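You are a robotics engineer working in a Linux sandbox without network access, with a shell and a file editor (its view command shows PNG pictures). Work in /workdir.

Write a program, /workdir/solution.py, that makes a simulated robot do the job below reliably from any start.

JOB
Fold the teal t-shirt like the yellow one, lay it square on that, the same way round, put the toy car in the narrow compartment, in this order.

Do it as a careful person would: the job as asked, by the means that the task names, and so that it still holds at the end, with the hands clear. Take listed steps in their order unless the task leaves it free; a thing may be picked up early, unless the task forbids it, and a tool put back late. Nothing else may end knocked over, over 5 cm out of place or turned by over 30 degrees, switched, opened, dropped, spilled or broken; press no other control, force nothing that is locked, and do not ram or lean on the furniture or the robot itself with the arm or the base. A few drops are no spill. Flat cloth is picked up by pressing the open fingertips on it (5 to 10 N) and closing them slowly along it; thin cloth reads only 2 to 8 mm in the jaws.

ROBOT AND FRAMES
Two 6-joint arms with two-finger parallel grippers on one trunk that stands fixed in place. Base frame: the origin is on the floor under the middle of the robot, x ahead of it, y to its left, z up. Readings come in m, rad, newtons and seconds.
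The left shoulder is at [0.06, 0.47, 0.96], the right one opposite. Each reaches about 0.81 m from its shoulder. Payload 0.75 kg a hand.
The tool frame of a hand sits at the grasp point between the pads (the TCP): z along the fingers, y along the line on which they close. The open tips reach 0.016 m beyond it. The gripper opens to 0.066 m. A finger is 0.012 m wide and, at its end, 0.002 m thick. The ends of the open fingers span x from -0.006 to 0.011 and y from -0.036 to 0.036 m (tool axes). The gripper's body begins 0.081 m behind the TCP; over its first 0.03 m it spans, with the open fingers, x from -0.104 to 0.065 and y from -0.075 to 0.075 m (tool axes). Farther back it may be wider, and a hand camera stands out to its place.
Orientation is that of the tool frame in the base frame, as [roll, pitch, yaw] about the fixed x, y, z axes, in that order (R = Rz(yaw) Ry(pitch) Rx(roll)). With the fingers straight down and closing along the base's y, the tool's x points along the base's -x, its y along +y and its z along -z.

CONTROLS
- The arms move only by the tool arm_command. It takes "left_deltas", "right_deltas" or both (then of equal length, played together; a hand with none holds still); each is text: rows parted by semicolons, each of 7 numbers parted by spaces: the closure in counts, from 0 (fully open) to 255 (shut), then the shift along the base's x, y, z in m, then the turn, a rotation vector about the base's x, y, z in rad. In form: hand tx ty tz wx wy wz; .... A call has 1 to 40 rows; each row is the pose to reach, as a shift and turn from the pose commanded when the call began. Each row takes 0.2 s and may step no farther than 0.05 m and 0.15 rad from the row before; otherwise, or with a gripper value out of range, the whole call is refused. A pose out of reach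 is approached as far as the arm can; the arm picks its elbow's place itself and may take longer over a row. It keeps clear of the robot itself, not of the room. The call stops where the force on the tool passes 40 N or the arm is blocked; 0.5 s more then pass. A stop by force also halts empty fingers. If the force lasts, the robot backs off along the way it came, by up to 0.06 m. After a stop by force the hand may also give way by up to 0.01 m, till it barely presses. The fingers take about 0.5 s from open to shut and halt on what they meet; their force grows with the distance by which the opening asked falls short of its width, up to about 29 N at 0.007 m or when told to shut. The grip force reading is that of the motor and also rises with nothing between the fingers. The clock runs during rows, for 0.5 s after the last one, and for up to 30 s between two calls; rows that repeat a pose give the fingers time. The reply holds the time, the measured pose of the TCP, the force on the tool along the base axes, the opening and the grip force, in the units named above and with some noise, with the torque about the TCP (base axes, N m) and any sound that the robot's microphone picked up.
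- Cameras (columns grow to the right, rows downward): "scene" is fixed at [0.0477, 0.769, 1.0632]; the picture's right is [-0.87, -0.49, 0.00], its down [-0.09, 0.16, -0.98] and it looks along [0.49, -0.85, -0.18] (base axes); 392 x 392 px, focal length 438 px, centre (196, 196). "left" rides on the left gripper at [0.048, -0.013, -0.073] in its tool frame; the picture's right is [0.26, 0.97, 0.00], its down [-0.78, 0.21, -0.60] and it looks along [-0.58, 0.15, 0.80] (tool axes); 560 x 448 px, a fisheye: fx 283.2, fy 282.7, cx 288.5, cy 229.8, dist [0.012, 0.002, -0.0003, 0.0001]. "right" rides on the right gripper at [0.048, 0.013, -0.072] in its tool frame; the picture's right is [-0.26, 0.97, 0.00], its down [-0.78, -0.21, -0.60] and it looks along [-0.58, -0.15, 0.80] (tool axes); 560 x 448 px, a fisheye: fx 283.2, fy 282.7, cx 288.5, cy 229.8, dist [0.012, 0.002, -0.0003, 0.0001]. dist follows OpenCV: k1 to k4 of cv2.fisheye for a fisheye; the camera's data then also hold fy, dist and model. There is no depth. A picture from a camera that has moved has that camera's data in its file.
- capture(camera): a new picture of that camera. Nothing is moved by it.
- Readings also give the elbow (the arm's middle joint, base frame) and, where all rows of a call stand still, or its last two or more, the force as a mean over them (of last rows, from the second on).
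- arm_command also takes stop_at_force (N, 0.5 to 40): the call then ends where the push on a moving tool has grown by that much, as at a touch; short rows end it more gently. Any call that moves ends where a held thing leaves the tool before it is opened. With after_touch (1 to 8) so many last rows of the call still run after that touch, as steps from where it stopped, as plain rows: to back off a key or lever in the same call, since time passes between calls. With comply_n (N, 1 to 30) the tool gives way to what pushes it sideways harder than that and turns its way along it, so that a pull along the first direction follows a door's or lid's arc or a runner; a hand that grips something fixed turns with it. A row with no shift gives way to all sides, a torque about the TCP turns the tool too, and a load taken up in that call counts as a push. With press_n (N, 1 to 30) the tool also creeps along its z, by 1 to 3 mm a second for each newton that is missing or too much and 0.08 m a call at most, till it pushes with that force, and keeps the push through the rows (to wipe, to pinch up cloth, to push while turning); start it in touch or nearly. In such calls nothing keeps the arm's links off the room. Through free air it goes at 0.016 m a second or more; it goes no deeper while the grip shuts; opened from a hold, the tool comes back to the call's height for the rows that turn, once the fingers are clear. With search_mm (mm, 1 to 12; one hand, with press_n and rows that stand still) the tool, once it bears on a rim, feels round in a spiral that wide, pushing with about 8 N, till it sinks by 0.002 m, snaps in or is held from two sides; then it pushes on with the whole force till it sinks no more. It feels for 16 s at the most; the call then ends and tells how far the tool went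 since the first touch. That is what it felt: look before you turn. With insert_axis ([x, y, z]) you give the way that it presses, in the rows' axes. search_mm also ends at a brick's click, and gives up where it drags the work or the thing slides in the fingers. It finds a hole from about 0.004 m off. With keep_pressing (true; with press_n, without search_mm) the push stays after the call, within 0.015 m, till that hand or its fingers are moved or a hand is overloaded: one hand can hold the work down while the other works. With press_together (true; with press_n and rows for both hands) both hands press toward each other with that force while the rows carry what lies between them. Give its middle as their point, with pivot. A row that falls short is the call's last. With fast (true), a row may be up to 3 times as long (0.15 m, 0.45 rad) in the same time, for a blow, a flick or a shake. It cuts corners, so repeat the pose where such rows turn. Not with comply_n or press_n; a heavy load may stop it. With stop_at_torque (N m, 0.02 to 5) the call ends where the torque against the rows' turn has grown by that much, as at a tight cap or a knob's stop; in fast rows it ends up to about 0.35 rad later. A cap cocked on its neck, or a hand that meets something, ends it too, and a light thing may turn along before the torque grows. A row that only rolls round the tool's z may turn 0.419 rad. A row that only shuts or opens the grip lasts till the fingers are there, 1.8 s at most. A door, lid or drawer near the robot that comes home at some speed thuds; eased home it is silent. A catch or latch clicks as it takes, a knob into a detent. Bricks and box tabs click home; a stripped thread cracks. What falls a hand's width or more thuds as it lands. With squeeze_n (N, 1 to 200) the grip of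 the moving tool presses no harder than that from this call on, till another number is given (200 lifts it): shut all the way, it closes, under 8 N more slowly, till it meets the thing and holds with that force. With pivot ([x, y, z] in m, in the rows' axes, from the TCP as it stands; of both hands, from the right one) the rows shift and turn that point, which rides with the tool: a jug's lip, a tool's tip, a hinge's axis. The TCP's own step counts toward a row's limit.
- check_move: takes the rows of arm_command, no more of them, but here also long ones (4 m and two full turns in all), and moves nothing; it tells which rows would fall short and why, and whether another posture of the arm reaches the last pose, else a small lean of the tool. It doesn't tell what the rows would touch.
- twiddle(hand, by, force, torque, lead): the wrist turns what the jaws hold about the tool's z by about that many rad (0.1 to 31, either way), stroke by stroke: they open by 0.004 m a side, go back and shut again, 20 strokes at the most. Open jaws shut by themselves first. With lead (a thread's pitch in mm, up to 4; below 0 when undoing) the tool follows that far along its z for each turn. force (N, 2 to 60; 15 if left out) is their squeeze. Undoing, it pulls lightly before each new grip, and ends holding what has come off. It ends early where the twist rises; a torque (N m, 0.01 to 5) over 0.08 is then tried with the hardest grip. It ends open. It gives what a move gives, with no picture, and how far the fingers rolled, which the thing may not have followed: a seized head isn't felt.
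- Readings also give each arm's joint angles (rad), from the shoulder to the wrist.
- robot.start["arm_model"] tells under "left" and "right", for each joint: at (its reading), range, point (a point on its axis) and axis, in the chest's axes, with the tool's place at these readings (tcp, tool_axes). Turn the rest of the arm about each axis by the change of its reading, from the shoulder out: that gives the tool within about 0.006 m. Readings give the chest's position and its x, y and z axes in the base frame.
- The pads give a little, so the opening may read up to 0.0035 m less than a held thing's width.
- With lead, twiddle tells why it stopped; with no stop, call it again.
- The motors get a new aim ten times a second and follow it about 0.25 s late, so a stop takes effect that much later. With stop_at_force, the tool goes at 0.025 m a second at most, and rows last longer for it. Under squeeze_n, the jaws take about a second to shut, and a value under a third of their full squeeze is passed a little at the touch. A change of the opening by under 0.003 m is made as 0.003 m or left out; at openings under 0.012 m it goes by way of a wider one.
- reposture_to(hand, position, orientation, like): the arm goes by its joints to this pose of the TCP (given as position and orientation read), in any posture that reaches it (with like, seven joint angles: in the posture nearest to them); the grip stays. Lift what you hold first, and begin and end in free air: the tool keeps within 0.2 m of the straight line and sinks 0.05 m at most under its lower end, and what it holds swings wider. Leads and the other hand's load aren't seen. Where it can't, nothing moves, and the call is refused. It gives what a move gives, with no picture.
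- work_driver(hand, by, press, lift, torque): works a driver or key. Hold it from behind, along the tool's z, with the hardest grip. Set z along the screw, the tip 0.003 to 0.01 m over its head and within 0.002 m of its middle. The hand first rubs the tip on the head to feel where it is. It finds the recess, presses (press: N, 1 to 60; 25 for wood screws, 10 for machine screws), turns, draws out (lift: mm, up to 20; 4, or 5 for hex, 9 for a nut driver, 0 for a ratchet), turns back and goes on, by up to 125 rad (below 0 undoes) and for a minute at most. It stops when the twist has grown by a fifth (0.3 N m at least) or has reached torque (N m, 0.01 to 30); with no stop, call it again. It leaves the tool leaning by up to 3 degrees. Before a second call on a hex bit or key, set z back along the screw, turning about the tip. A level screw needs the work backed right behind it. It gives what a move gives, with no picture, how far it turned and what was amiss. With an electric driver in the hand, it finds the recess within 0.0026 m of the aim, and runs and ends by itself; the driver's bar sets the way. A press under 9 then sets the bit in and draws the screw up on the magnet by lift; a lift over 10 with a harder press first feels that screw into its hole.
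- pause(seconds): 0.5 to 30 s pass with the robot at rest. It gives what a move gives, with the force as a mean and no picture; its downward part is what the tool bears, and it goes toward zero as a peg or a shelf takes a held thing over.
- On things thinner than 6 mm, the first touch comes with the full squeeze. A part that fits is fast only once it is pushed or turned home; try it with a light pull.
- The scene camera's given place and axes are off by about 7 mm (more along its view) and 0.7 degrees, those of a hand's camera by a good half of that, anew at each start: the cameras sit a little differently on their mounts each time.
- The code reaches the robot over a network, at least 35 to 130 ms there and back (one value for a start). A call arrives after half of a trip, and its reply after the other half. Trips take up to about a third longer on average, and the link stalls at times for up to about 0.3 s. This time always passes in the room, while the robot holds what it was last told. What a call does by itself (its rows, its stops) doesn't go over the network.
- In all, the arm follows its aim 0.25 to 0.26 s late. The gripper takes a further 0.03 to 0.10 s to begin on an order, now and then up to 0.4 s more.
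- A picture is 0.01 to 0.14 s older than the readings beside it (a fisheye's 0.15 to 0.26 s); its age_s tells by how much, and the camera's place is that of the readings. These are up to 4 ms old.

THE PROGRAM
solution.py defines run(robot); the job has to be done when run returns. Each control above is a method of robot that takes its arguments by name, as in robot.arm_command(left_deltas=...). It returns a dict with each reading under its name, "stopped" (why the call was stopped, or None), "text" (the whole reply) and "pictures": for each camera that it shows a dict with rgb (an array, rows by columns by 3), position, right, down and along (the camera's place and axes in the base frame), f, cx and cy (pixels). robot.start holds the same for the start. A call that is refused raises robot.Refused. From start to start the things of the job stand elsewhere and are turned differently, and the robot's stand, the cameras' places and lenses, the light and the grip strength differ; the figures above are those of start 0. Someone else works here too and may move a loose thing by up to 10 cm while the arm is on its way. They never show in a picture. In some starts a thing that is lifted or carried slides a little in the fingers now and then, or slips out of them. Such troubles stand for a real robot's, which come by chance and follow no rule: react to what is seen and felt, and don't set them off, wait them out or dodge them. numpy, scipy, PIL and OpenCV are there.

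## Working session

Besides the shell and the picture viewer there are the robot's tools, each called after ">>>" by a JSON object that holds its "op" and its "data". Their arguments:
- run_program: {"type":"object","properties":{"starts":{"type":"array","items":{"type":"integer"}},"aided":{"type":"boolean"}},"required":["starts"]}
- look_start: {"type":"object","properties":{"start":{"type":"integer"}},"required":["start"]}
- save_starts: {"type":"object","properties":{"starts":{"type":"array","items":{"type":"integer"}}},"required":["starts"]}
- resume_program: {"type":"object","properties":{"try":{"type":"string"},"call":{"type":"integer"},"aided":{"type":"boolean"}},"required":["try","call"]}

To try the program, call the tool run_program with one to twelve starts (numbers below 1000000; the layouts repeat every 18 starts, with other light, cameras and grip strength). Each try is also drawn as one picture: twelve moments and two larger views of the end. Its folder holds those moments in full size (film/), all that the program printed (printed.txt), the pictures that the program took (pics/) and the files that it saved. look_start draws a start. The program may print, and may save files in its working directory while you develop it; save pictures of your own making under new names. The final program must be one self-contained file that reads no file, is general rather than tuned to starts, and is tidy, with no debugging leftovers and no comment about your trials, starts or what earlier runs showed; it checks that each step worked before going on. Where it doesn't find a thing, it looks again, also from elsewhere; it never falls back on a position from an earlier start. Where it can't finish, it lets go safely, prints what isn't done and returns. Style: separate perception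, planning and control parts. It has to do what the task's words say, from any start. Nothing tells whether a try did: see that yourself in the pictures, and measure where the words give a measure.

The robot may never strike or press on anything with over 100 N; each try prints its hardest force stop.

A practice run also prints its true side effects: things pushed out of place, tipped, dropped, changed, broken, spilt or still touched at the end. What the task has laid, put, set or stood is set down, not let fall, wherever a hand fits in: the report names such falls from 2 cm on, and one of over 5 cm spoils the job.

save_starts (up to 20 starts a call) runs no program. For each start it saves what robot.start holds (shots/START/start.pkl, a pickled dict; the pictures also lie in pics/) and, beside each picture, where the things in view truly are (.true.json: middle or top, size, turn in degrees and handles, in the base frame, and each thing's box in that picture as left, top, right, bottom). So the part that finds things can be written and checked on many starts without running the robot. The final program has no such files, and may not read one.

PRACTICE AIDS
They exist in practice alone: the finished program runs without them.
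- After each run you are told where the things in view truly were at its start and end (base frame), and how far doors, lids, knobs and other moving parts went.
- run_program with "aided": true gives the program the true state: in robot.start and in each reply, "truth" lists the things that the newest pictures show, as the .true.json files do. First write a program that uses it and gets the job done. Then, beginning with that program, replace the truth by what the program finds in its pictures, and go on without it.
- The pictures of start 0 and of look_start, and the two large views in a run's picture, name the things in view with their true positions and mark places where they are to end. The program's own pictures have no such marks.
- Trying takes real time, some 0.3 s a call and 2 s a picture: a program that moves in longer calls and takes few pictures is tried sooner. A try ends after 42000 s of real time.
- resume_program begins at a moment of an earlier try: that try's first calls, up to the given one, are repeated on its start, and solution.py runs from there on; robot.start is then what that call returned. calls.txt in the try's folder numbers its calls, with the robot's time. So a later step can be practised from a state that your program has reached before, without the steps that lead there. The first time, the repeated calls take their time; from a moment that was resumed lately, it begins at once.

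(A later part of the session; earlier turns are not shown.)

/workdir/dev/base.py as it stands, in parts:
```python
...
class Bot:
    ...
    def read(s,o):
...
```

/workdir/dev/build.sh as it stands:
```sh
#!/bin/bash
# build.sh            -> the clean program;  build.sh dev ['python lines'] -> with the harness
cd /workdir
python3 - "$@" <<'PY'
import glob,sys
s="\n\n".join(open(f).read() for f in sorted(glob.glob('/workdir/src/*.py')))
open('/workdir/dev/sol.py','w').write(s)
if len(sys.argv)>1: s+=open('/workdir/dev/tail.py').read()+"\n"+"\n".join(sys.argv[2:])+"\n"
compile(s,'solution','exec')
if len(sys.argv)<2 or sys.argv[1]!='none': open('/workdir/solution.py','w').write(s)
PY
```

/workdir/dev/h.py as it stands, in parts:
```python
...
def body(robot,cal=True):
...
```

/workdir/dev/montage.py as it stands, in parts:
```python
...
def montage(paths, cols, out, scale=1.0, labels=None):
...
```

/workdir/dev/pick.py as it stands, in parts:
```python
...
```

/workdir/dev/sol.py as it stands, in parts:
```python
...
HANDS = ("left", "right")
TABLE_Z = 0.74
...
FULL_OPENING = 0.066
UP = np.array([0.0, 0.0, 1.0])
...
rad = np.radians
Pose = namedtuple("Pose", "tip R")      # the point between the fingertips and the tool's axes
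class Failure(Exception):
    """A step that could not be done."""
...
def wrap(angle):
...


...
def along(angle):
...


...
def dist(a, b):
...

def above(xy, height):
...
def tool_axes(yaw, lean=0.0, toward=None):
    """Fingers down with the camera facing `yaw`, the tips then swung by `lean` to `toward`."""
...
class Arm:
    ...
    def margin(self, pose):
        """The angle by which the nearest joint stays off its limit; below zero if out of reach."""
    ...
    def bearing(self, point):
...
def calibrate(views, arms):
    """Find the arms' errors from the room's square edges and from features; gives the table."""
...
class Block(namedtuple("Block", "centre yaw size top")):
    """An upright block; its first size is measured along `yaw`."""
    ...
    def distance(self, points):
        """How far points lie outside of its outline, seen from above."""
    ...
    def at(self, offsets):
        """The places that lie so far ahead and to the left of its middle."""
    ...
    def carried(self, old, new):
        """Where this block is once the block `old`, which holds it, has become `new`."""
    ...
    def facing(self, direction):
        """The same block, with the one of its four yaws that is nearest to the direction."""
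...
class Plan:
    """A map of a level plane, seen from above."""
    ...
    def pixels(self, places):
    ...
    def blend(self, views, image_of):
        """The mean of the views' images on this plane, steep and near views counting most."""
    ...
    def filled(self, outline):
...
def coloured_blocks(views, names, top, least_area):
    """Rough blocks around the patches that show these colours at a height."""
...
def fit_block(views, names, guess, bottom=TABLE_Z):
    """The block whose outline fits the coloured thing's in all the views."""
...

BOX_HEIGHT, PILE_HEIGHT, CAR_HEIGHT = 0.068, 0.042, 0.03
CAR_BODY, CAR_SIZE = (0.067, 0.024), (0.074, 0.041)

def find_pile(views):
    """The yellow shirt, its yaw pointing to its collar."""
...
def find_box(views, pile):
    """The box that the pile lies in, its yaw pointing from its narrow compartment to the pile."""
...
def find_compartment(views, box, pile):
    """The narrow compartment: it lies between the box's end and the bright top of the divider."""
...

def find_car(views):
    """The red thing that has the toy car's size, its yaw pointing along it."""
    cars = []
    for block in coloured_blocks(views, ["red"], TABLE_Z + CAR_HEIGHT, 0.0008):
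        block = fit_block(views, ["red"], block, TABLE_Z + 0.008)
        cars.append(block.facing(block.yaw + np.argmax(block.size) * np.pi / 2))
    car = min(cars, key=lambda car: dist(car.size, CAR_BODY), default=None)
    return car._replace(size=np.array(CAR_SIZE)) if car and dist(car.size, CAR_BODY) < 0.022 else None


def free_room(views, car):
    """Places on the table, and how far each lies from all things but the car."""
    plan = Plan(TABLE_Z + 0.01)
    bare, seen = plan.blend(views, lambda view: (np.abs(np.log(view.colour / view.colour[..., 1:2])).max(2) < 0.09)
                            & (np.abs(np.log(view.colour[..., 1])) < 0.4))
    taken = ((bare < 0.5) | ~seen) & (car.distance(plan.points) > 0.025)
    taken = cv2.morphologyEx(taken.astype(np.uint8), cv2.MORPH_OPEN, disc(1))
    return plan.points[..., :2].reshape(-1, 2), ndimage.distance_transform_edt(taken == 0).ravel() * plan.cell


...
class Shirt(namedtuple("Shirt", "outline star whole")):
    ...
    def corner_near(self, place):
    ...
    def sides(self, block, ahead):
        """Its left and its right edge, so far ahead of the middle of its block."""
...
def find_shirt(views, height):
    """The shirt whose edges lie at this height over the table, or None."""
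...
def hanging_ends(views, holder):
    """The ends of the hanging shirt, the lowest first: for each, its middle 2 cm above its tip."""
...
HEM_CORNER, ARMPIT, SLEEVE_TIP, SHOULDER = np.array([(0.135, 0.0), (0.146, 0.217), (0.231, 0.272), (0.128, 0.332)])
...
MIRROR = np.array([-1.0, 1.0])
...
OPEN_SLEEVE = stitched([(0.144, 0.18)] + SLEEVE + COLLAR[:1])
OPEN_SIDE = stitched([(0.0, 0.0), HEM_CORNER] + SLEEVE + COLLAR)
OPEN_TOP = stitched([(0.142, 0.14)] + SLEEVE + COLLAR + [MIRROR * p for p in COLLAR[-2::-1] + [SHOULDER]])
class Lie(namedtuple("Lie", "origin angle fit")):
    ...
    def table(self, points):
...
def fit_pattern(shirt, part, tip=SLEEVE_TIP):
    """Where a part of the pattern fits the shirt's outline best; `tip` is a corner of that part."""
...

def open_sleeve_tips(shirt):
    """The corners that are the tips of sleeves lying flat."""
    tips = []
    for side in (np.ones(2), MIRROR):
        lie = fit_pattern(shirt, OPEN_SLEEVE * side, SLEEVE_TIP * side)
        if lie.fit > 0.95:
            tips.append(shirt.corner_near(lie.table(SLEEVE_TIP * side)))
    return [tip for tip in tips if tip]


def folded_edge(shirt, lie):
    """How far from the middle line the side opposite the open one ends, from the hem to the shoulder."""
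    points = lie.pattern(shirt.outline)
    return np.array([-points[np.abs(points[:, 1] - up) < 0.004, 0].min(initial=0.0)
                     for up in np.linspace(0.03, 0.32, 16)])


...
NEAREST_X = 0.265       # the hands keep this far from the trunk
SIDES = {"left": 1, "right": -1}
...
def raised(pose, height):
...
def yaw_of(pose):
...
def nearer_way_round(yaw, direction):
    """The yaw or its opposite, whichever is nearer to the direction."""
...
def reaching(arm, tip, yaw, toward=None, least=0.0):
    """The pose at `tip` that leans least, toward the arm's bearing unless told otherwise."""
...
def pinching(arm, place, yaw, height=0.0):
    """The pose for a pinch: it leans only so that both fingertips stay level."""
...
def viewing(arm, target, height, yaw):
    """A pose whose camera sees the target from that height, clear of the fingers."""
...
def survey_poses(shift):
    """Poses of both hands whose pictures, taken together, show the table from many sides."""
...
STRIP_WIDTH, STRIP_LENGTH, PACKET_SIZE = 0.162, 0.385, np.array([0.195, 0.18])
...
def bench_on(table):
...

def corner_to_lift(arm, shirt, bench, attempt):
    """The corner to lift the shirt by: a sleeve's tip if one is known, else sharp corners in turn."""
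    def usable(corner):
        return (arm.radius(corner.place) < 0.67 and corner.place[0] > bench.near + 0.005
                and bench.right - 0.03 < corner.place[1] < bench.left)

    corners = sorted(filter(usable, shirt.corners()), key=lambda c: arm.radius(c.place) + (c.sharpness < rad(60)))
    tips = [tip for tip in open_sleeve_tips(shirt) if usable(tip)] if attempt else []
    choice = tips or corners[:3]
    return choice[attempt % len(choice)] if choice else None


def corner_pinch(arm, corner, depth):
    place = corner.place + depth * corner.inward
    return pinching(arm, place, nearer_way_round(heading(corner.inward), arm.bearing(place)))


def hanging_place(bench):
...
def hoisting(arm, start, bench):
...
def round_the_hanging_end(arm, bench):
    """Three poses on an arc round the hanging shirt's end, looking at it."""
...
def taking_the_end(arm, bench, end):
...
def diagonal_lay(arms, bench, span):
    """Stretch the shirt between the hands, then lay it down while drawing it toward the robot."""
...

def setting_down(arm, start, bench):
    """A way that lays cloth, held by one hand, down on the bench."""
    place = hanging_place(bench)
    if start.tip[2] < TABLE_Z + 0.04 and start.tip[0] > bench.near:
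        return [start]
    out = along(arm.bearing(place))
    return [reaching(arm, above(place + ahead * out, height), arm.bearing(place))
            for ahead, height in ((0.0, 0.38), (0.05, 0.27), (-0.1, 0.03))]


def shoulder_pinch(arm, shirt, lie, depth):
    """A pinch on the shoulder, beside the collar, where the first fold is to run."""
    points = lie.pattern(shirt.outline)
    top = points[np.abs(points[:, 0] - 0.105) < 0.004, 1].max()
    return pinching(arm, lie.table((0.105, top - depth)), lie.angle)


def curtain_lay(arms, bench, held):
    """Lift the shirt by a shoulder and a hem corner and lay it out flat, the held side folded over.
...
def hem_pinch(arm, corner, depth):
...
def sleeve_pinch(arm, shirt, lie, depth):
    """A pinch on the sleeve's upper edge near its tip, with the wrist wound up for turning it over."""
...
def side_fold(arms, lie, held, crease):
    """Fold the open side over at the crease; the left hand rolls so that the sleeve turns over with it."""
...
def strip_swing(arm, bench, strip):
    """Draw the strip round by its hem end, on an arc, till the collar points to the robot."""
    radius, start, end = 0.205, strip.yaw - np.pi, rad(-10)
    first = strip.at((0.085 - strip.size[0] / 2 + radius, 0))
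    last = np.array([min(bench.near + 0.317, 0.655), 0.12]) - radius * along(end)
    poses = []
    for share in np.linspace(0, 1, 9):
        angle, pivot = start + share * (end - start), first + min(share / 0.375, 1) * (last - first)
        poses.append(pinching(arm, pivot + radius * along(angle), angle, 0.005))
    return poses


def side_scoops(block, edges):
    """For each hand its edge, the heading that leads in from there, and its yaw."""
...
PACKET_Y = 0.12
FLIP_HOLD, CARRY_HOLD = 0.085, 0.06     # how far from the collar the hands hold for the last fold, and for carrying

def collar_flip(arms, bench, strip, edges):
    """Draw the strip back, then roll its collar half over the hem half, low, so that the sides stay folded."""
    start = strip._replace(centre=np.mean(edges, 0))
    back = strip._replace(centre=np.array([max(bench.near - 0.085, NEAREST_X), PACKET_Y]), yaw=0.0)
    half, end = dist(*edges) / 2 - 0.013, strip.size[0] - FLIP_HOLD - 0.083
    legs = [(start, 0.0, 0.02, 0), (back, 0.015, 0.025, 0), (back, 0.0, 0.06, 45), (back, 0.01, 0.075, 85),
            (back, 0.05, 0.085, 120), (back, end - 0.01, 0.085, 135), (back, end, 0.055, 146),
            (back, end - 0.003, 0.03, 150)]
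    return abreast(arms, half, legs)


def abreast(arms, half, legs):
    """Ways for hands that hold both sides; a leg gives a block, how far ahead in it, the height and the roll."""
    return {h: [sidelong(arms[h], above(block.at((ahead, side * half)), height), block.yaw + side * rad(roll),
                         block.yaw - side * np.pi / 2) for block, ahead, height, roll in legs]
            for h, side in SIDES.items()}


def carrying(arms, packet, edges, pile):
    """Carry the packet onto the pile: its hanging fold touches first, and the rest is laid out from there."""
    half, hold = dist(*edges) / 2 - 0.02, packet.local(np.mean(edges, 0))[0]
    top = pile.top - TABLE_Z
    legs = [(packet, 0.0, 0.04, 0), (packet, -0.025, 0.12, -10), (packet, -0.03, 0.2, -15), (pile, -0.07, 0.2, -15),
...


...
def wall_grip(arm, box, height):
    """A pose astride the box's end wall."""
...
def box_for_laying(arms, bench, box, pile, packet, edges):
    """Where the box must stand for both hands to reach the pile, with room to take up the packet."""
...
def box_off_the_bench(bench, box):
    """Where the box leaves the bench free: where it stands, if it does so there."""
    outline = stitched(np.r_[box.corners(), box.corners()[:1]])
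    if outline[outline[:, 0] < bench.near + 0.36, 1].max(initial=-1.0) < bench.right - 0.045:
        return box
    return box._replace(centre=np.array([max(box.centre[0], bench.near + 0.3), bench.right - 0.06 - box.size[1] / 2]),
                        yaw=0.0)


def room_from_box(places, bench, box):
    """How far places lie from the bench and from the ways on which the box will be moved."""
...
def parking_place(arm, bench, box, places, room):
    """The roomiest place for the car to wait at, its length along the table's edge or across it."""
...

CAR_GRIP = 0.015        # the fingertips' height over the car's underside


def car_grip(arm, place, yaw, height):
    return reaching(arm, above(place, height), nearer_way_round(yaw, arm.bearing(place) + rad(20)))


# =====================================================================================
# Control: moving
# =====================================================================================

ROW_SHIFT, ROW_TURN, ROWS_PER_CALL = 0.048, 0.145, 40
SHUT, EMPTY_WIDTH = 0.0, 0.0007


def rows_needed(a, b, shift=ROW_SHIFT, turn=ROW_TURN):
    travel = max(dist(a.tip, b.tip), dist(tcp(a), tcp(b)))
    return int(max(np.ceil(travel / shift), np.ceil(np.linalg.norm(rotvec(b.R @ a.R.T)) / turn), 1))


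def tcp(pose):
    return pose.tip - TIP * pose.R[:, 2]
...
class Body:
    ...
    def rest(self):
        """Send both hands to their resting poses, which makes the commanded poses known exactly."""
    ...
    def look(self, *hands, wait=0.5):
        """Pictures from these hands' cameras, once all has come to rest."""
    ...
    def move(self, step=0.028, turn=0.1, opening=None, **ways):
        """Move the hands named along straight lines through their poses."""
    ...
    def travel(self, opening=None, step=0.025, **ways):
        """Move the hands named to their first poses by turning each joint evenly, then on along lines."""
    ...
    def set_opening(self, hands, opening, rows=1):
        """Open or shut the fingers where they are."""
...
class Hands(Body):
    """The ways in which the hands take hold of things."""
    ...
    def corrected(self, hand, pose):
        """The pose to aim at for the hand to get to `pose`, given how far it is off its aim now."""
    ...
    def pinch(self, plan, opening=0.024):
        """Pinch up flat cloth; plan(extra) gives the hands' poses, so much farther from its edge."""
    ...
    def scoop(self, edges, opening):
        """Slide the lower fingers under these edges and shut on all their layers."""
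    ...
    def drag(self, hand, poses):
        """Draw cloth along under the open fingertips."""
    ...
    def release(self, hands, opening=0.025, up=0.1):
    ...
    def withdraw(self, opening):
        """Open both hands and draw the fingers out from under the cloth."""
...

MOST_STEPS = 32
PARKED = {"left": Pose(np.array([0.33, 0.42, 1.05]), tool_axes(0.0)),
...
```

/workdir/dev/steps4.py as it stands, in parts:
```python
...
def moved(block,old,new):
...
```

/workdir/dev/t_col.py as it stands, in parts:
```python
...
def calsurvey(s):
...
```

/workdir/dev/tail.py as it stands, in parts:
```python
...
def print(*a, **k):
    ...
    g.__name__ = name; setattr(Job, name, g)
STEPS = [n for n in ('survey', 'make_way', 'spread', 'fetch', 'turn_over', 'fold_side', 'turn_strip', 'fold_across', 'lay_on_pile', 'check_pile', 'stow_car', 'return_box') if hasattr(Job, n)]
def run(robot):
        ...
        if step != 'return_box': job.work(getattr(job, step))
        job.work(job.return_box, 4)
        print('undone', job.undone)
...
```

```bash
cd /workdir; python3 dev/pick.py 2 780 048_start0:43:t[0.43,-0.245,0.16,0.78] 048_start0:49:t[0.43,-0.245,0.16,0.8]
```

```text
(no output)
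```

View /workdir/dev/t.png

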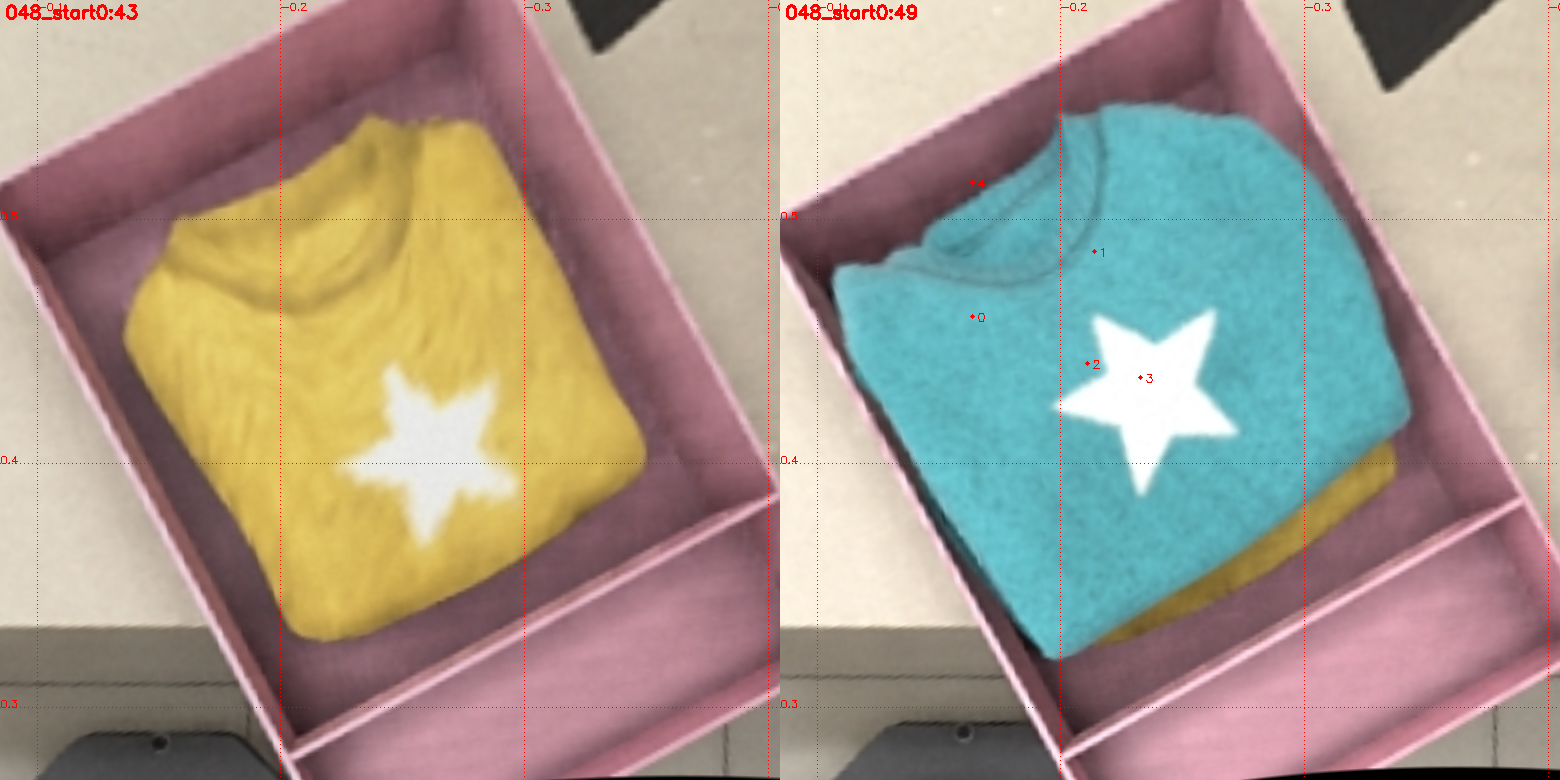

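```bash
cd /workdir; python3 - <<'E'
import re
def sub(f,a,b,n=1):
    s=open(f).read(); assert s.count(a)>=1,(f,a); open(f,'w').write(s.replace(a,b) if n==0 else s.replace(a,b,n))
def between(f,a,b,new):
    s=open(f).read(); i=s.index(a); j=s.index(b,i) if b else len(s); open(f,'w').write(s[:i]+new+s[j:])
B2,B3,C,D,E=('src/'+n+'.py' for n in ('b2_things','b3_shirt','c_planning','d_control','e_task'))

# ---- perception
sub(B2,'BOX_HEIGHT, PILE_HEIGHT, CAR_HEIGHT = 0.068, 0.042, 0.03\n','BOX_HEIGHT, COMPARTMENT_FLOOR, PILE_HEIGHT, PACKET_HEIGHT, CAR_HEIGHT = 0.068, 0.03, 0.042, 0.025, 0.03\n')
between(B2,'def find_car(views)','def free_room','''def find_car(views, floor=0.0):
    """The red thing of the toy car's size that stands at this height, its yaw pointing along it."""
    cars = []
    for block in coloured_blocks(views, ["red"], TABLE_Z + floor + CAR_HEIGHT, 0.0008):
        block = fit_block(views, ["red"], block, TABLE_Z + floor + 0.008)
        cars.append(block.facing(block.yaw + np.argmax(block.size) * np.pi / 2))
    car = min(cars, key=lambda car: dist(car.size, CAR_BODY), default=None)
    return car._replace(size=np.array(CAR_SIZE)) if car and dist(car.size, CAR_BODY) < 0.022 else None


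''')
between(B3,'def open_sleeve_tips','def folded_edge','''def open_sleeve_tips(shirt):
    """The corners that are the tips of sleeves lying flat, that of the shirt's own right sleeve first."""
    tips = []
    for side in (np.ones(2), MIRROR) if shirt.star is None else (MIRROR, np.ones(2)):
        lie = fit_pattern(shirt, OPEN_SLEEVE * side, SLEEVE_TIP * side)
        if lie.fit > 0.95:
            tips.append(shirt.corner_near(lie.table(SLEEVE_TIP * side)))
    return [tip for tip in tips if tip]


''')

# ---- planning
between(C,'def corner_to_lift','def corner_pinch','''def corner_to_lift(arm, shirt, bench, attempt):
    """The corner to lift the shirt by: a sleeve's tip if one is known, else near and sharp corners in turn."""
    def usable(corner):
        return (arm.radius(corner.place) < 0.67 and corner.place[0] > bench.near + 0.005
                and bench.right - 0.03 < corner.place[1] < bench.left)

    corners = sorted(filter(usable, shirt.corners()), key=lambda c: arm.radius(c.place) + (c.sharpness < rad(60)))
    choice = [tip for tip in open_sleeve_tips(shirt) if usable(tip)] + corners
    return choice[attempt % len(choice)] if choice else None


''')
between(C,'def setting_down','def shoulder_pinch','''def setting_down(arm, start, bench):
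    """A way that lays cloth, held by one hand, down on the bench."""
    if start.tip[2] < TABLE_Z + 0.04:
        return [Pose(np.maximum(start.tip, [bench.near + 0.02, -1.0, 0.0]), start.R)]
    place = hanging_place(bench)
    out = along(arm.bearing(place))
    legs = [(start.tip[:2], max(start.tip[2] - TABLE_Z, 0.3)), (place, 0.42), (place + 0.05 * out, 0.27),
            (place - 0.1 * out, 0.03)]
    return [reaching(arm, above(*leg), arm.bearing(place)) for leg in legs]


''')
sub(C,'min(bench.near + 0.317, 0.655)','min(bench.near + 0.311, 0.655)')
between(C,'def collar_flip','def abreast','''def collar_flip(arms, bench, strip, held):
    """Draw the strip back, then roll its collar half over the hem half, low, so that the sides stay folded."""
    left, right = (held[h].tip[:2] for h in HANDS)
    start = strip._replace(centre=(left + right) / 2)
    back = strip._replace(centre=np.array([max(bench.near - 0.085, NEAREST_X), PACKET_Y]), yaw=0.0)
    half, end = dist(left, right) / 2 + 0.004, strip.size[0] - FLIP_HOLD - 0.083
    legs = [(start, 0.0, 0.02, 0), (back, 0.015, 0.025, 0), (back, 0.0, 0.06, 45), (back, 0.01, 0.075, 85),
            (back, 0.05, 0.085, 120), (back, end - 0.01, 0.085, 135), (back, end, 0.055, 146),
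            (back, end - 0.003, 0.03, 150)]
    return abreast(arms, half, legs)


''')
between(C,'def carrying','# =====','''def carrying(arms, packet, held, pile):
    """Carry the packet onto the pile: its hanging fold touches first, and the rest is laid out from there."""
    left, right = (held[h].tip[:2] for h in HANDS)
    hold, top = packet.local((left + right) / 2), pile.top - TABLE_Z
    start, end = packet._replace(centre=packet.at(hold)), pile._replace(centre=pile.at(hold))
    legs = [(start, 0.0, 0.04, 0), (start, -0.025, 0.12, -10), (start, -0.03, 0.2, -15), (end, -0.072, 0.2, -15),
            (end, -0.063, top + 0.11, -15), (end, -0.018, top + 0.07, -15), (end, 0.006, top + 0.045, -10),
            (end, 0.006, top + 0.026, 0)]
    return abreast(arms, dist(left, right) / 2 + 0.001, legs)


def fetching_pinch(arm, shirt, box, floor_at):
    """A pinch on a stray shirt: well within its outline, near the arm and clear of the box's walls."""
    plan = Plan(TABLE_Z, shirt.outline.min(0) - 0.01, shirt.outline.max(0) + 0.01)
    depth = ndimage.distance_transform_edt(plan.filled(shirt.outline)) * plan.cell
    places = plan.points[..., :2]
    radius = np.linalg.norm(places - arm.shoulder[:2], axis=2)
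    worth = np.minimum(np.minimum(depth, 0.04), np.abs(box.distance(places)) - 0.02) - 0.1 * np.maximum(radius, 0.45)
    place = places[np.unravel_index(np.argmax(np.where(depth > 0, worth, -1)), worth.shape)]
    return pinching(arm, place, arm.bearing(place), floor_at(place))


''')
sub(C,'bench.right - 0.045:','bench.right - 0.07:')
sub(C,'bench.right - 0.06 - box.size[1] / 2','bench.right - 0.08 - box.size[1] / 2')
between(C,'CAR_GRIP = ',None,'''CAR_GRIP = 0.015        # the fingertips' height over the car's underside
CAR_CLEARANCE = 0.015


def car_grip(arm, car):
    """A pose astride the middle of the car's body."""
    return reaching(arm, np.append(car.centre, car.top - CAR_HEIGHT + CAR_GRIP),
                    nearer_way_round(car.yaw, arm.bearing(car.centre) + rad(20)))


def car_way(arm, box, car, goal):
    """Carry the car low, so that it would not roll far if it slipped, and lift it only for the box's wall."""
    start, end = car_grip(arm, car), car_grip(arm, goal)
    poses = [between(start, end, share) for share in np.linspace(0, 1, 21)]
    near_box = [box.distance(pose.tip) < 0.042 for pose in poses]
    turn = near_box.index(True) if any(near_box) else 10
    low = start.tip[2] + CAR_CLEARANCE
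    high = max(low, box.top + CAR_GRIP + CAR_CLEARANCE) if any(near_box) else low
    return [Pose(np.append(pose.tip[:2], z), pose.R)
            for pose, z in ((start, low), (poses[max(turn - 1, 0)], low), (poses[max(turn - 1, 0)], high), (end, high))]
''')

# ---- task
between(E,'MOST_STEPS = ',None,'''MOST_STEPS, MOST_FOLDINGS = 40, 4
PARKED = {"left": Pose(np.array([0.33, 0.42, 1.05]), tool_axes(0.0)),
          "right": Pose(np.array([0.3, -0.25, 1.0]), tool_axes(rad(30)))}
VIEWPOINTS = ((-25, 0.0, -0.05), (20, 0.0, 0.04), (-55, 0.05, -0.12), (0, 0.12, 0.08), (-10, -0.08, 0.0))
FOLDING, LAYING, STOWING = "fold the t-shirt", "lay it on the yellow one", "put the car in the compartment"


class Job:
    """The steps of the job. Each looks first, checks what the last one left, and names the next."""

    def __init__(self, robot):
        self.robot = robot
        self.hands = Hands(robot)
        self.arms = self.hands.arms
        self.undone = [FOLDING, LAYING, STOWING]
        self.bench = self.box = self.pile = self.compartment = self.car = self.parking = None
        self.home = None            # where the box stood when it was first moved
        self.shirt_place = self.collar = None
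        self.way_back = None        # how to put back a held thing other than the shirt
        self.surveys = self.failed_liftings = self.foldings = 0

    def work(self, step, most=MOST_STEPS):
        for _ in range(most):
            try:
                step = step()
            except (Failure, ValueError, self.robot.Refused) as trouble:
                print(f"Trouble in {step.__name__}: {trouble}")
                self.let_go()
            if step is None:
                return

    # ---------------------------------------------------------------- looking

    def views_of(self, hand, place, height):
        """Ever more pictures of a place, from several sides."""
        views, side = [], SIDES[hand]
        other = HANDS[1 - HANDS.index(hand)]
        aside = {} if self.hands.holding[other] else {other: PARKED[other]}
        for yaw, ahead, across in VIEWPOINTS:
            pose = viewing(self.arms[hand], place + [ahead, across * side], height, rad(yaw) * side)
            self.hands.travel(FULL_OPENING, **{hand: pose}, **aside)
            views += self.hands.look(hand)
            yield views

    def look_at_shirt(self, level=0.004, height=0.45, hand="left", enough=None):
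        """Find the shirt; looks on till all of it is seen, or as much as is `enough`."""
        shirt = None
        for views in self.views_of(hand, self.shirt_place, height):
            shirt = find_shirt(views, level)
            if shirt and (enough(shirt) if enough else shirt.whole and len(views) > 1):
                break
        if shirt is None:
            self.shirt_place = self.box.centre if self.shirt_place[1] > 0 else hanging_place(self.bench)
            raise Failure("the teal shirt is not seen")
        self.shirt_place = shirt.block(0.0).centre
        return shirt

    def look_at_box(self):
        """Find the box again, and with it what it holds; gives the pictures."""
        for views in self.views_of("right", self.box.centre, 0.42):
            box = find_box(views, self.pile) if len(views) > 1 else None
            if box and dist(box.size, self.box.size) < 0.015:
                self.box_is_at(box._replace(size=self.box.size))
                return views
        raise Failure("the box is not seen")

    def box_is_at(self, box):
        self.pile, self.compartment = self.pile.carried(self.box, box), self.compartment.carried(self.box, box)
        self.box = box

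    def floor_at(self, place):
        """The height of what a thing at this place would rest on."""
        if self.box.distance(place) > 0:
            return 0.0
        if self.compartment.distance(place) < 0.003:
            return COMPARTMENT_FLOOR
        return PILE_HEIGHT + PACKET_HEIGHT * (LAYING not in self.undone)

    def car_in(self, views):
        """The car in these pictures, on the table or in the box."""
        for floor in (0.0, COMPARTMENT_FLOOR, self.floor_at(self.pile.centre)):
            car = find_car(views, floor)
            if car and self.floor_at(car.centre) == floor:
                return car
        return None

    def look_at_car(self):
        """Find the car where it was last, else anywhere on the table."""
        places = [np.array([self.bench.near + ahead, y]) for ahead in (0.15, 0.42) for y in (-0.4, -0.1, 0.2)]
        for place in [self.car.centre] + places:
            for views in itertools.islice(self.views_of("right" if place[1] < 0 else "left", place, 0.33), 2):
                car = self.car_in(views[-1:])
                if car:
                    self.car = car
                    return
        raise Failure("the car is not seen")

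    # ---------------------------------------------------------------- getting ready

    def survey(self):
        hands, views = self.hands, []
        shift = np.array([(0.0, 0.0, 0.0), (0.03, -0.05, 0.02), (-0.02, 0.04, 0.01)])[self.surveys % 3]
        self.surveys += 1
        hands.rest()
        for poses in survey_poses(shift):
            hands.travel(**poses)
            views += hands.look(*HANDS)
        self.bench = bench_on(calibrate(views, list(self.arms.values())))
        hands.aim = {h: hands.pose(h) for h in HANDS}
        self.pile, self.car = find_pile(views), find_car(views)
        self.box = self.pile and find_box(views, self.pile)
        shirt = find_shirt(views, 0.004)
        if not (self.box and self.car and shirt):
            raise Failure("not all things of the job are seen")
        self.shirt_place = shirt.block(0.0).centre
        self.compartment = find_compartment(views, self.box, self.pile)
        self.parking = parking_place(self.arms["right"], self.bench, self.box, *free_room(views, self.car))
        return self.spread

    def make_way(self):
        """Take the car out of the ways on which the box is moved."""
        for _ in range(3):
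            self.look_at_car()
            room = room_from_box(self.car.centre[None], self.bench, self.home or self.box)[0]
            if room > 0.05 or dist(self.car.centre, self.parking) < 0.02:
                return
            self.carry_car(self.parking, self.arms["right"].bearing(self.parking))
        raise Failure("the car stays in the box's way")

    # ---------------------------------------------------------------- folding

    def spread(self):
        """Lift the shirt by a sleeve, take its lowest corner, and lay it out with one side folded over."""
        hands, left = self.hands, self.arms["left"]
        self.undone = [FOLDING, LAYING, STOWING]
        shirt = self.look_at_shirt()
        if self.box.distance(shirt.outline).min() < 0 or self.shirt_place[1] < self.bench.right:
            return self.fetch
        if box_off_the_bench(self.bench, self.box) is not self.box:
            self.make_way()
            self.move_box(box_off_the_bench(self.bench, self.home or self.box))
            return self.spread
        corner = corner_to_lift(left, shirt, self.bench, self.failed_liftings // 2)
        self.failed_liftings += 1
        if corner is None:
            return self.fetch
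        hands.travel(FULL_OPENING, right=round_the_hanging_end(self.arms["right"], self.bench)[0])
        hands.pinch(lambda extra: {"left": corner_pinch(left, corner, 0.012 + extra)}, 0.03)
        self.shirt_place = np.array([self.bench.near + 0.15, self.bench.right + 0.2])
        hands.move(0.04, left=hoisting(left, hands.aim["left"], self.bench))
        span = self.take_hanging_end()
        self.failed_liftings = 0
        hands.move(**diagonal_lay(self.arms, self.bench, span))
        hands.release(["left"], 0.03)
        self.lay_out()
        return self.fold_side

    def take_hanging_end(self):
        """Take the hanging shirt's lowest end with the right hand; gives the length between the hands."""
        hands, arm = self.hands, self.arms["right"]
        arc = round_the_hanging_end(arm, self.bench)
        for _ in range(3):
            views = hands.look("right", wait=1.0)
            hands.move(0.04, 0.13, right=arc[1:])
            holder = hands.pose("left").tip
            ends = hanging_ends(views + hands.look("right"), holder)
            if ends:
                end = max(ends, key=lambda end: dist(end, holder)) - 0.004 * UP
                hands.move(0.03, opening=0.055, right=taking_the_end(arm, self.bench, end))
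                hands.set_opening(["right"], SHUT, 2)
                if hands.holding["right"]:
                    return dist(holder, end)
            hands.move(0.04, 0.13, FULL_OPENING, right=arc[::-1])
        raise Failure("the shirt's hanging end was not caught")

    def lay_out(self):
        """Take the shoulder above the hem corner that the right hand holds, and lay the shirt on its front."""
        hands = self.hands
        shirt = self.look_at_shirt(enough=lambda shirt: shirt.star is not None)
        lie = fit_pattern(shirt, OPEN_TOP)
        if lie.fit < 0.8 or shirt.star is None or dist(lie.table(HEM_CORNER), hands.pose("right").tip[:2]) > 0.09:
            raise Failure("the shirt has not come to lie open on its back")
        hands.pinch(lambda extra: {"left": shoulder_pinch(self.arms["left"], shirt, lie, 0.018 + extra)})
        held = hands.held()
        if not 0.27 < dist(held["left"].tip, held["right"].tip) < 0.36:
            raise Failure("the hands do not hold the ends of one side")
        ways, turning = curtain_lay(self.arms, self.bench, held)
        hands.move(0.033, **ways)
        hands.move(0.02, right=turning)
        hands.release(HANDS)
        self.shirt_place = np.array([self.bench.near + 0.15, self.bench.right + 0.18])

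    def fetch(self):
        """Bring a shirt that lies in the box or off the bench back onto the bench."""
        hand = min(HANDS, key=lambda h: self.arms[h].radius(self.shirt_place))
        shirt = self.look_at_shirt(self.floor_at(self.shirt_place) + 0.01, hand=hand)
        pose = fetching_pinch(self.arms[hand], shirt, self.box, self.floor_at)
        self.hands.pinch(lambda extra: {hand: raised(pose, -extra)}, 0.04)
        self.hands.move(0.035, **{hand: setting_down(self.arms[hand], raised(pose, 0.05), self.bench)})
        self.hands.release([hand], 0.04)
        self.shirt_place = hanging_place(self.bench)
        return self.spread

    def start_again(self, fault):
        print("The shirt is folded anew:", fault)
        self.foldings += 1
        return self.spread

    def leeway(self):
        """By how much the checks on the folds are eased, so that the job does not go round for ever."""
        return 0.004 * self.foldings

    def fold_side(self):
        """Fold the side that still lies open over the back."""
        shirt = self.look_at_shirt()
        lie = fit_pattern(shirt, OPEN_SIDE)
        corner = shirt.corner_near(lie.table(HEM_CORNER))
        folded = np.median(folded_edge(shirt, lie))
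        if lie.fit < 0.85 or corner is None or shirt.star is not None or abs(folded - 0.08) > 0.025 + self.leeway():
            return self.start_again("it does not lie flat on its front with one side folded")
        self.collar = lie.angle + np.pi / 2
        self.hands.pinch(lambda extra: {"left": sleeve_pinch(self.arms["left"], shirt, lie, 0.013 + extra),
                                        "right": hem_pinch(self.arms["right"], corner, 0.016 + extra)}, 0.023)
        crease = np.clip(STRIP_WIDTH - folded, 0.075, 0.09)
        self.hands.move(0.025, 0.13, **side_fold(self.arms, lie, self.hands.held(), crease))
        self.hands.release(HANDS)
        return self.fold_across

    def fold_across(self):
        """Turn the strip's collar toward the robot, then fold the collar half over the hem half."""
        shirt = self.look_at_shirt(0.008, 0.48)
        strip = shirt.block(self.collar)
        if np.abs(strip.size - (STRIP_LENGTH, STRIP_WIDTH)).max() > 0.035 + self.leeway():
            return self.start_again("its sides are not folded in")
        if abs(wrap(strip.yaw - np.pi)) > rad(25):
            self.hands.drag("left", strip_swing(self.arms["left"], self.bench, strip))
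            self.collar, self.shirt_place = np.pi, np.array([self.bench.near + 0.17, 0.13])
            return self.fold_across
        strip = strip.facing(0.0)
        self.hands.scoop(side_scoops(strip, shirt.sides(strip, FLIP_HOLD - strip.size[0] / 2)), 0.045)
        self.hands.move(0.025, 0.13, **collar_flip(self.arms, self.bench, strip, self.hands.held()))
        self.hands.withdraw(0.04)
        self.shirt_place = self.shirt_place - [0.06, 0.0]
        return self.lay_on_pile

    # ---------------------------------------------------------------- laying

    def lay_on_pile(self):
        """Bring the box within reach of both hands, and carry the folded shirt onto the yellow one."""
        self.make_way()
        shirt = self.look_at_shirt(0.018, 0.38)
        packet = shirt.block(0.0)
        if shirt.star is None or np.abs(packet.size - PACKET_SIZE).max() > 0.028 + self.leeway():
            return self.start_again("it has not come out in the size of the yellow one")
        self.undone = [LAYING, STOWING]
        edges = shirt.sides(packet, packet.size[0] / 2 - CARRY_HOLD)
        views = self.move_box(box_for_laying(self.arms, self.bench, self.box, self.pile, packet, edges))
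        self.pile = find_pile(views) or self.pile
        self.compartment = find_compartment(views, self.box, self.pile)
        self.hands.scoop(side_scoops(packet, edges), 0.064)
        self.hands.move(0.02, 0.08, **carrying(self.arms, packet, self.hands.held(), self.pile))
        self.hands.withdraw(0.03)
        return self.check_pile

    def check_pile(self):
        self.look_at_box()
        self.shirt_place = self.pile.centre
        shirt = self.look_at_shirt(PILE_HEIGHT + PACKET_HEIGHT, 0.42, "right")
        local = self.pile.local(shirt.outline)
        overhang = np.abs(np.abs([local.min(0), local.max(0)]) - PACKET_SIZE / 2).max()
        if shirt.star is None or overhang > 0.026 + self.leeway():
            return self.start_again("it does not lie square on the yellow one")
        self.undone = [STOWING]
        return self.stow_car

    # ---------------------------------------------------------------- the car and the box

    def stow_car(self):
        """Put the box back where it stood, and the car into its narrow compartment."""
        self.move_box(self.home or self.box)
        self.look_at_car()
        if self.compartment.distance(self.car.centre) > 0:
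            self.carry_car(self.compartment.centre, self.compartment.yaw + np.pi / 2)
            return self.stow_car
        self.undone = []
        return None

    def carry_car(self, place, yaw):
        """Carry the car to this place; from beyond the right hand's reach, the left one brings it nearer first."""
        hands, hand = self.hands, "right"
        if self.arms[hand].radius(self.car.centre) > max(0.62, self.arms["left"].radius(self.car.centre)):
            hand, place, yaw = "left", np.array([self.bench.near + 0.08, 0.0]), np.pi / 2
        arm = self.arms[hand]
        hands.travel(FULL_OPENING, **{hand: raised(car_grip(arm, self.car), 0.11)})
        car = self.car_in(hands.look(hand))
        if car is None or dist(car.centre, self.car.centre) > 0.02:
            raise Failure("the car is no longer where it was")
        grip = car_grip(arm, car)
        hands.move(0.02, opening=0.056, **{hand: raised(grip, 0.045)})
        hands.move(0.015, **{hand: hands.corrected(hand, grip)})
        hands.set_opening([hand], SHUT, 3)
        self.way_back = []
        if not 0.018 < hands.width[hand] < 0.045:
            raise Failure("the car was not caught")
        goal = car._replace(centre=place, yaw=yaw, top=TABLE_Z + self.floor_at(place) + CAR_HEIGHT)
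        way = car_way(arm, self.box, car, goal)
        self.way_back = [way[2], way[1], way[0], grip]
        hands.move(0.022, **{hand: way})
        hands.move(0.012, **{hand: hands.corrected(hand, raised(car_grip(arm, goal), -0.002))})
        hands.release([hand], hands.width[hand] + 0.008)
        self.car, self.way_back = goal, None

    def move_box(self, place):
        """Slide the box by its end wall till it is seen to stand at this place; gives the last pictures."""
        hands, arm = self.hands, self.arms["right"]
        for _ in range(3):
            views = self.look_at_box()
            if np.linalg.norm(self.box.corners() - place.corners(), axis=1).max() < 0.02:
                return views
            hands.travel(0.03, right=wall_grip(arm, self.box, 0.17))
            hands.move(0.018, right=wall_grip(arm, self.box, 0.047))
            hands.set_opening(["right"], SHUT, 3)
            self.way_back = []
            if not hands.holding["right"]:
                raise Failure("the box's wall was not caught")
            self.home = self.home or self.box
            hands.move(0.02, 0.06, right=wall_grip(arm, place, 0.047))
            hands.release(["right"], 0.03)
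            self.way_back = None
            self.box_is_at(place)
        raise Failure("the box does not come to its place")

    # ---------------------------------------------------------------- ending

    def let_go(self):
        """Set down what the hands hold, and send them to rest."""
        hands, way_back, self.way_back = self.hands, self.way_back, None
        holding = [h for h in HANDS if hands.holding[h]]
        hands.holding = {h: False for h in HANDS}
        for action in (lambda: hands.release([h for h in HANDS if h not in holding[:1]], 0.04),
                       lambda: hands.move(**{h: setting_down(self.arms[h], hands.aim[h], self.bench)
                                             if way_back is None else way_back for h in holding[:1]}),
                       lambda: hands.release(holding[:1], 0.04, 0.14), hands.rest):
            try:
                action()
            except (Failure, self.robot.Refused) as trouble:
                print("Trouble in letting go:", trouble)

    def tidy_up(self):
        if self.home and self.undone:
            self.move_box(self.home)
        self.hands.rest()


def run(robot):
    job = Job(robot)
    job.work(job.survey)
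    job.work(job.tidy_up, 3)
    print("Not done: " + ", ".join(job.undone) if job.undone else "The job is done.")
''')
sub(E,'MOST_STEPS, MOST_FOLDINGS = 40, 4','MOST_STEPS = 40')
T='dev/tail.py'
sub(T,"('survey', 'make_way', 'spread', 'fetch', 'turn_over', 'fold_side', 'turn_strip', 'fold_across', 'lay_on_pile', 'check_pile', 'stow_car', 'return_box')","('survey', 'spread', 'fetch', 'fold_side', 'fold_across', 'lay_on_pile', 'check_pile', 'stow_car', 'tidy_up')")
sub(T,"'return_box'","'tidy_up'",0); sub(T,"job.return_box","job.tidy_up")
E
dev/build.sh none; cat > dev/t_plan.py <<'E'
from t_col import *
from viz import bgr
ims=[]
for s in (map(int,sys.argv[1].split(',')) if len(sys.argv)>1 else range(18)):
    L,arms,V,T=calsurvey(s); t0=time.time()
    bench=bench_on(T); pile=find_pile(V); car=find_car(V); box=find_box(V,pile); comp=find_compartment(V,box,pile); shirt=find_shirt(V,0.004)
    places,room=free_room(V,car); park=parking_place(arms['right'],bench,box,places,room)
    i=np.argmin(np.linalg.norm(places-park,axis=1)); off=box_off_the_bench(bench,box)
    packet=Block(np.array([max(bench.near-0.085,NEAREST_X)+0.2,0.125]),0.0,PACKET_SIZE,0.77); lay=box_for_laying(arms,bench,box,pile,packet,packet.at([(0.035,0.09),(0.035,-0.09)]))
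    c=corner_to_lift(arms['left'],shirt,bench,0); A=arms['right']
    parked=car._replace(centre=park,yaw=A.bearing(park)); w1=car_way(A,box,car,parked); goal=car._replace(centre=comp.centre,yaw=comp.yaw+np.pi/2,top=0.8); w2=car_way(A,box,parked,goal)
    print(s,f'{time.time()-t0:.1f}s bench',np.round(bench,3),'car room',room_from_box(car.centre[None],bench,box).round(3),'park',park.round(3),room[i].round(3),room_from_box(park[None],bench,box).round(3),'off',off is not box,'lay',lay.centre.round(2),np.degrees(lay.yaw).round(),'comp',comp.size.round(3),c.place.round(3),'z',w1[-1].tip[2].round(3),'m',np.round([A.margin(p) for p in w1+w2+[car_grip(A,goal)]],2).min(),'lean',np.degrees(np.arccos(-car_grip(A,goal).R[2,2])).round(), 'yaws',np.degrees([yaw_of(car_grip(A,c)) for c in (car,parked,goal)]).round())
    plan=Plan(0.75,cell=0.004); im=np.dstack([plan.blend(V,lambda v:v.colour[...,k])[0] for k in (2,1,0)]); im=np.clip(im*170,0,255).astype(np.uint8).copy()
    px=lambda p:np.int32(np.round(plan.pixels(p)))
    for b,col in ((box,(255,0,0)),(comp,(0,255,0)),(off,(255,255,0)),(lay,(0,0,255)),(packet,(0,0,0)),(parked,(0,0,255))): cv2.polylines(im,[px(b.corners())],True,col,1)
    ims.append(np.rot90(im[::-1][:, :],1).copy()[40:230, 30:340])
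montage(ims,5 if len(ims)>6 else 3,'/workdir/dev/t.png',1,list(range(len(ims))))
E
cd dev; python3 t_plan.py
```

```text
0 2.3s bench [ 0.335 -0.05   0.472] car room [-0.094] park [ 0.48 -0.47] 0.068 [0.072] off False lay [ 0.41 -0.25] 30.0 comp [0.057 0.208] [0.457 0.388] z 0.771 m 0.29 lean 0.0 yaws [114.   0.  98.]
1 2.3s bench [ 0.334 -0.05   0.467] car room [0.031] park [ 0.476 -0.47 ] 0.065 [0.066] off False lay [ 0.41 -0.25] 30.0 comp [0.057 0.203] [0.407 0.326] z 0.771 m 0.23 lean 0.0 yaws [ 60.   0. 117.]
2 2.2s bench [ 0.284 -0.05   0.52 ] car room [-0.035] park [ 0.428 -0.454] 0.064 [0.068] off False lay [ 0.4  -0.25] 30.0 comp [0.056 0.21 ] [0.369 0.458] z 0.771 m 0.53 lean 0.0 yaws [91.  2. 88.]
3 2.3s bench [ 0.236 -0.05   0.47 ] car room [-0.073] park [ 0.38  -0.458] 0.068 [0.068] off False lay [ 0.41 -0.25] 30.0 comp [0.06 0.21] [0.405 0.396] z 0.77 m 0.52 lean 0.0 yaws [144.   2. 105.]
4 2.4s bench [ 0.335 -0.05   0.469] car room [-0.032] park [ 0.48  -0.446] 0.075 [0.076] off False lay [ 0.41 -0.2 ] 0.0 comp [0.057 0.208] [0.421 0.44 ] z 0.771 m 0.29 lean 0.0 yaws [  9.   3. 103.]
5 2.3s bench [ 0.235 -0.05   0.571] car room [-0.038] park [ 0.384 -0.422] 0.068 [0.078] off True lay [ 0.4  -0.25] 30.0 comp [0.036 0.207] [0.351 0.439] z 0.77 m 0.4 lean 0.0 yaws [94.  8. 75.]
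6 2.2s bench [ 0.232 -0.05   0.369] car room [-0.004] park [ 0.272 -0.47 ] 0.104 [0.101] off False lay [ 0.41 -0.25] 30.0 comp [0.059 0.208] [0.315 0.223] z 0.77 m 0.36 lean 0.0 yaws [84.  0. 74.]
7 2.1s bench [ 0.281 -0.05   0.417] car room [-0.077] park [ 0.424 -0.518] 0.065 [0.066] off False lay [ 0.41 -0.25] 30.0 comp [0.059 0.209] [0.386 0.325] z 0.769 m 0.57 lean 0.0 yaws [ 3. -8. 84.]
8 2.3s bench [ 0.335 -0.05   0.469] car room [-0.104] park [ 0.476 -0.43 ] 0.082 [0.085] off True lay [ 0.4  -0.25] 30.0 comp [0.057 0.208] [0.471 0.382] z 0.77 m 0.3 lean 0.0 yaws [74.  5. 74.]
9 2.3s bench [ 0.284 -0.05   0.418] car room [-0.017] park [ 0.328 -0.45 ] 0.08 [0.079] off False lay [ 0.41 -0.25] 30.0 comp [0.059 0.208] [0.445 0.325] z 0.77 m 0.44 lean 0.0 yaws [ 65.   4. 114.]
10 2.4s bench [ 0.334 -0.05   0.569] car room [-0.031] park [ 0.48 -0.41] 0.06 [0.063] off True lay [ 0.4  -0.25] 30.0 comp [0.059 0.21 ] [0.505 0.538] z 0.77 m 0.46 lean 0.0 yaws [84.  8. 98.]
11 2.3s bench [ 0.383 -0.05   0.423] car room [0.019] park [ 0.524 -0.466] 0.093 [0.098] off False lay [ 0.45 -0.2 ] 10.0 comp [0.056 0.206] [0.472 0.381] z 0.771 m 0.16 lean 0.0 yaws [106.   0.  65.]
12 2.3s bench [ 0.23 -0.05  0.47] car room [-0.003] park [ 0.376 -0.434] 0.086 [0.086] off True lay [ 0.4  -0.25] 30.0 comp [0.057 0.207] [0.381 0.381] z 0.771 m 0.44 lean 0.0 yaws [ 0.  6. 94.]
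13 2.5s bench [ 0.332 -0.05   0.471] car room [-0.063] park [ 0.476 -0.43 ] 0.085 [0.088] off True lay [ 0.4  -0.25] 30.0 comp [0.048 0.203] [0.425 0.446] z 0.77 m 0.16 lean 6.0 yaws [84.  5. 63.]
14 2.6s bench [ 0.229 -0.05   0.469] car room [0.007] park [ 0.376 -0.45 ] 0.075 [0.079] off False lay [ 0.4  -0.25] 30.0 comp [0.053 0.201] [0.377 0.361] z 0.77 m 0.49 lean 0.0 yaws [123.   4.  81.]
15 2.2s bench [ 0.237 -0.05   0.468] car room [-0.035] park [ 0.38 -0.43] 0.082 [0.082] off True lay [ 0.4  -0.25] 30.0 comp [0.059 0.209] [0.291 0.331] z 0.77 m 0.49 lean 0.0 yaws [33.  7. 73.]
16 2.4s bench [ 0.233 -0.05   0.568] car room [-0.031] park [ 0.38  -0.426] 0.068 [0.084] off True lay [ 0.4  -0.25] 30.0 comp [0.058 0.204] [0.376 0.447] z 0.77 m 0.53 lean 0.0 yaws [66.  8. 90.]
17 2.3s bench [ 0.279 -0.067  0.323] car room [-0.027] park [ 0.32  -0.518] 0.112 [0.114] off False lay [ 0.41 -0.25] 30.0 comp [0.059 0.209] [0.379 0.225] z 0.77 m 0.43 lean 0.0 yaws [ 92. -10.  97.]
```

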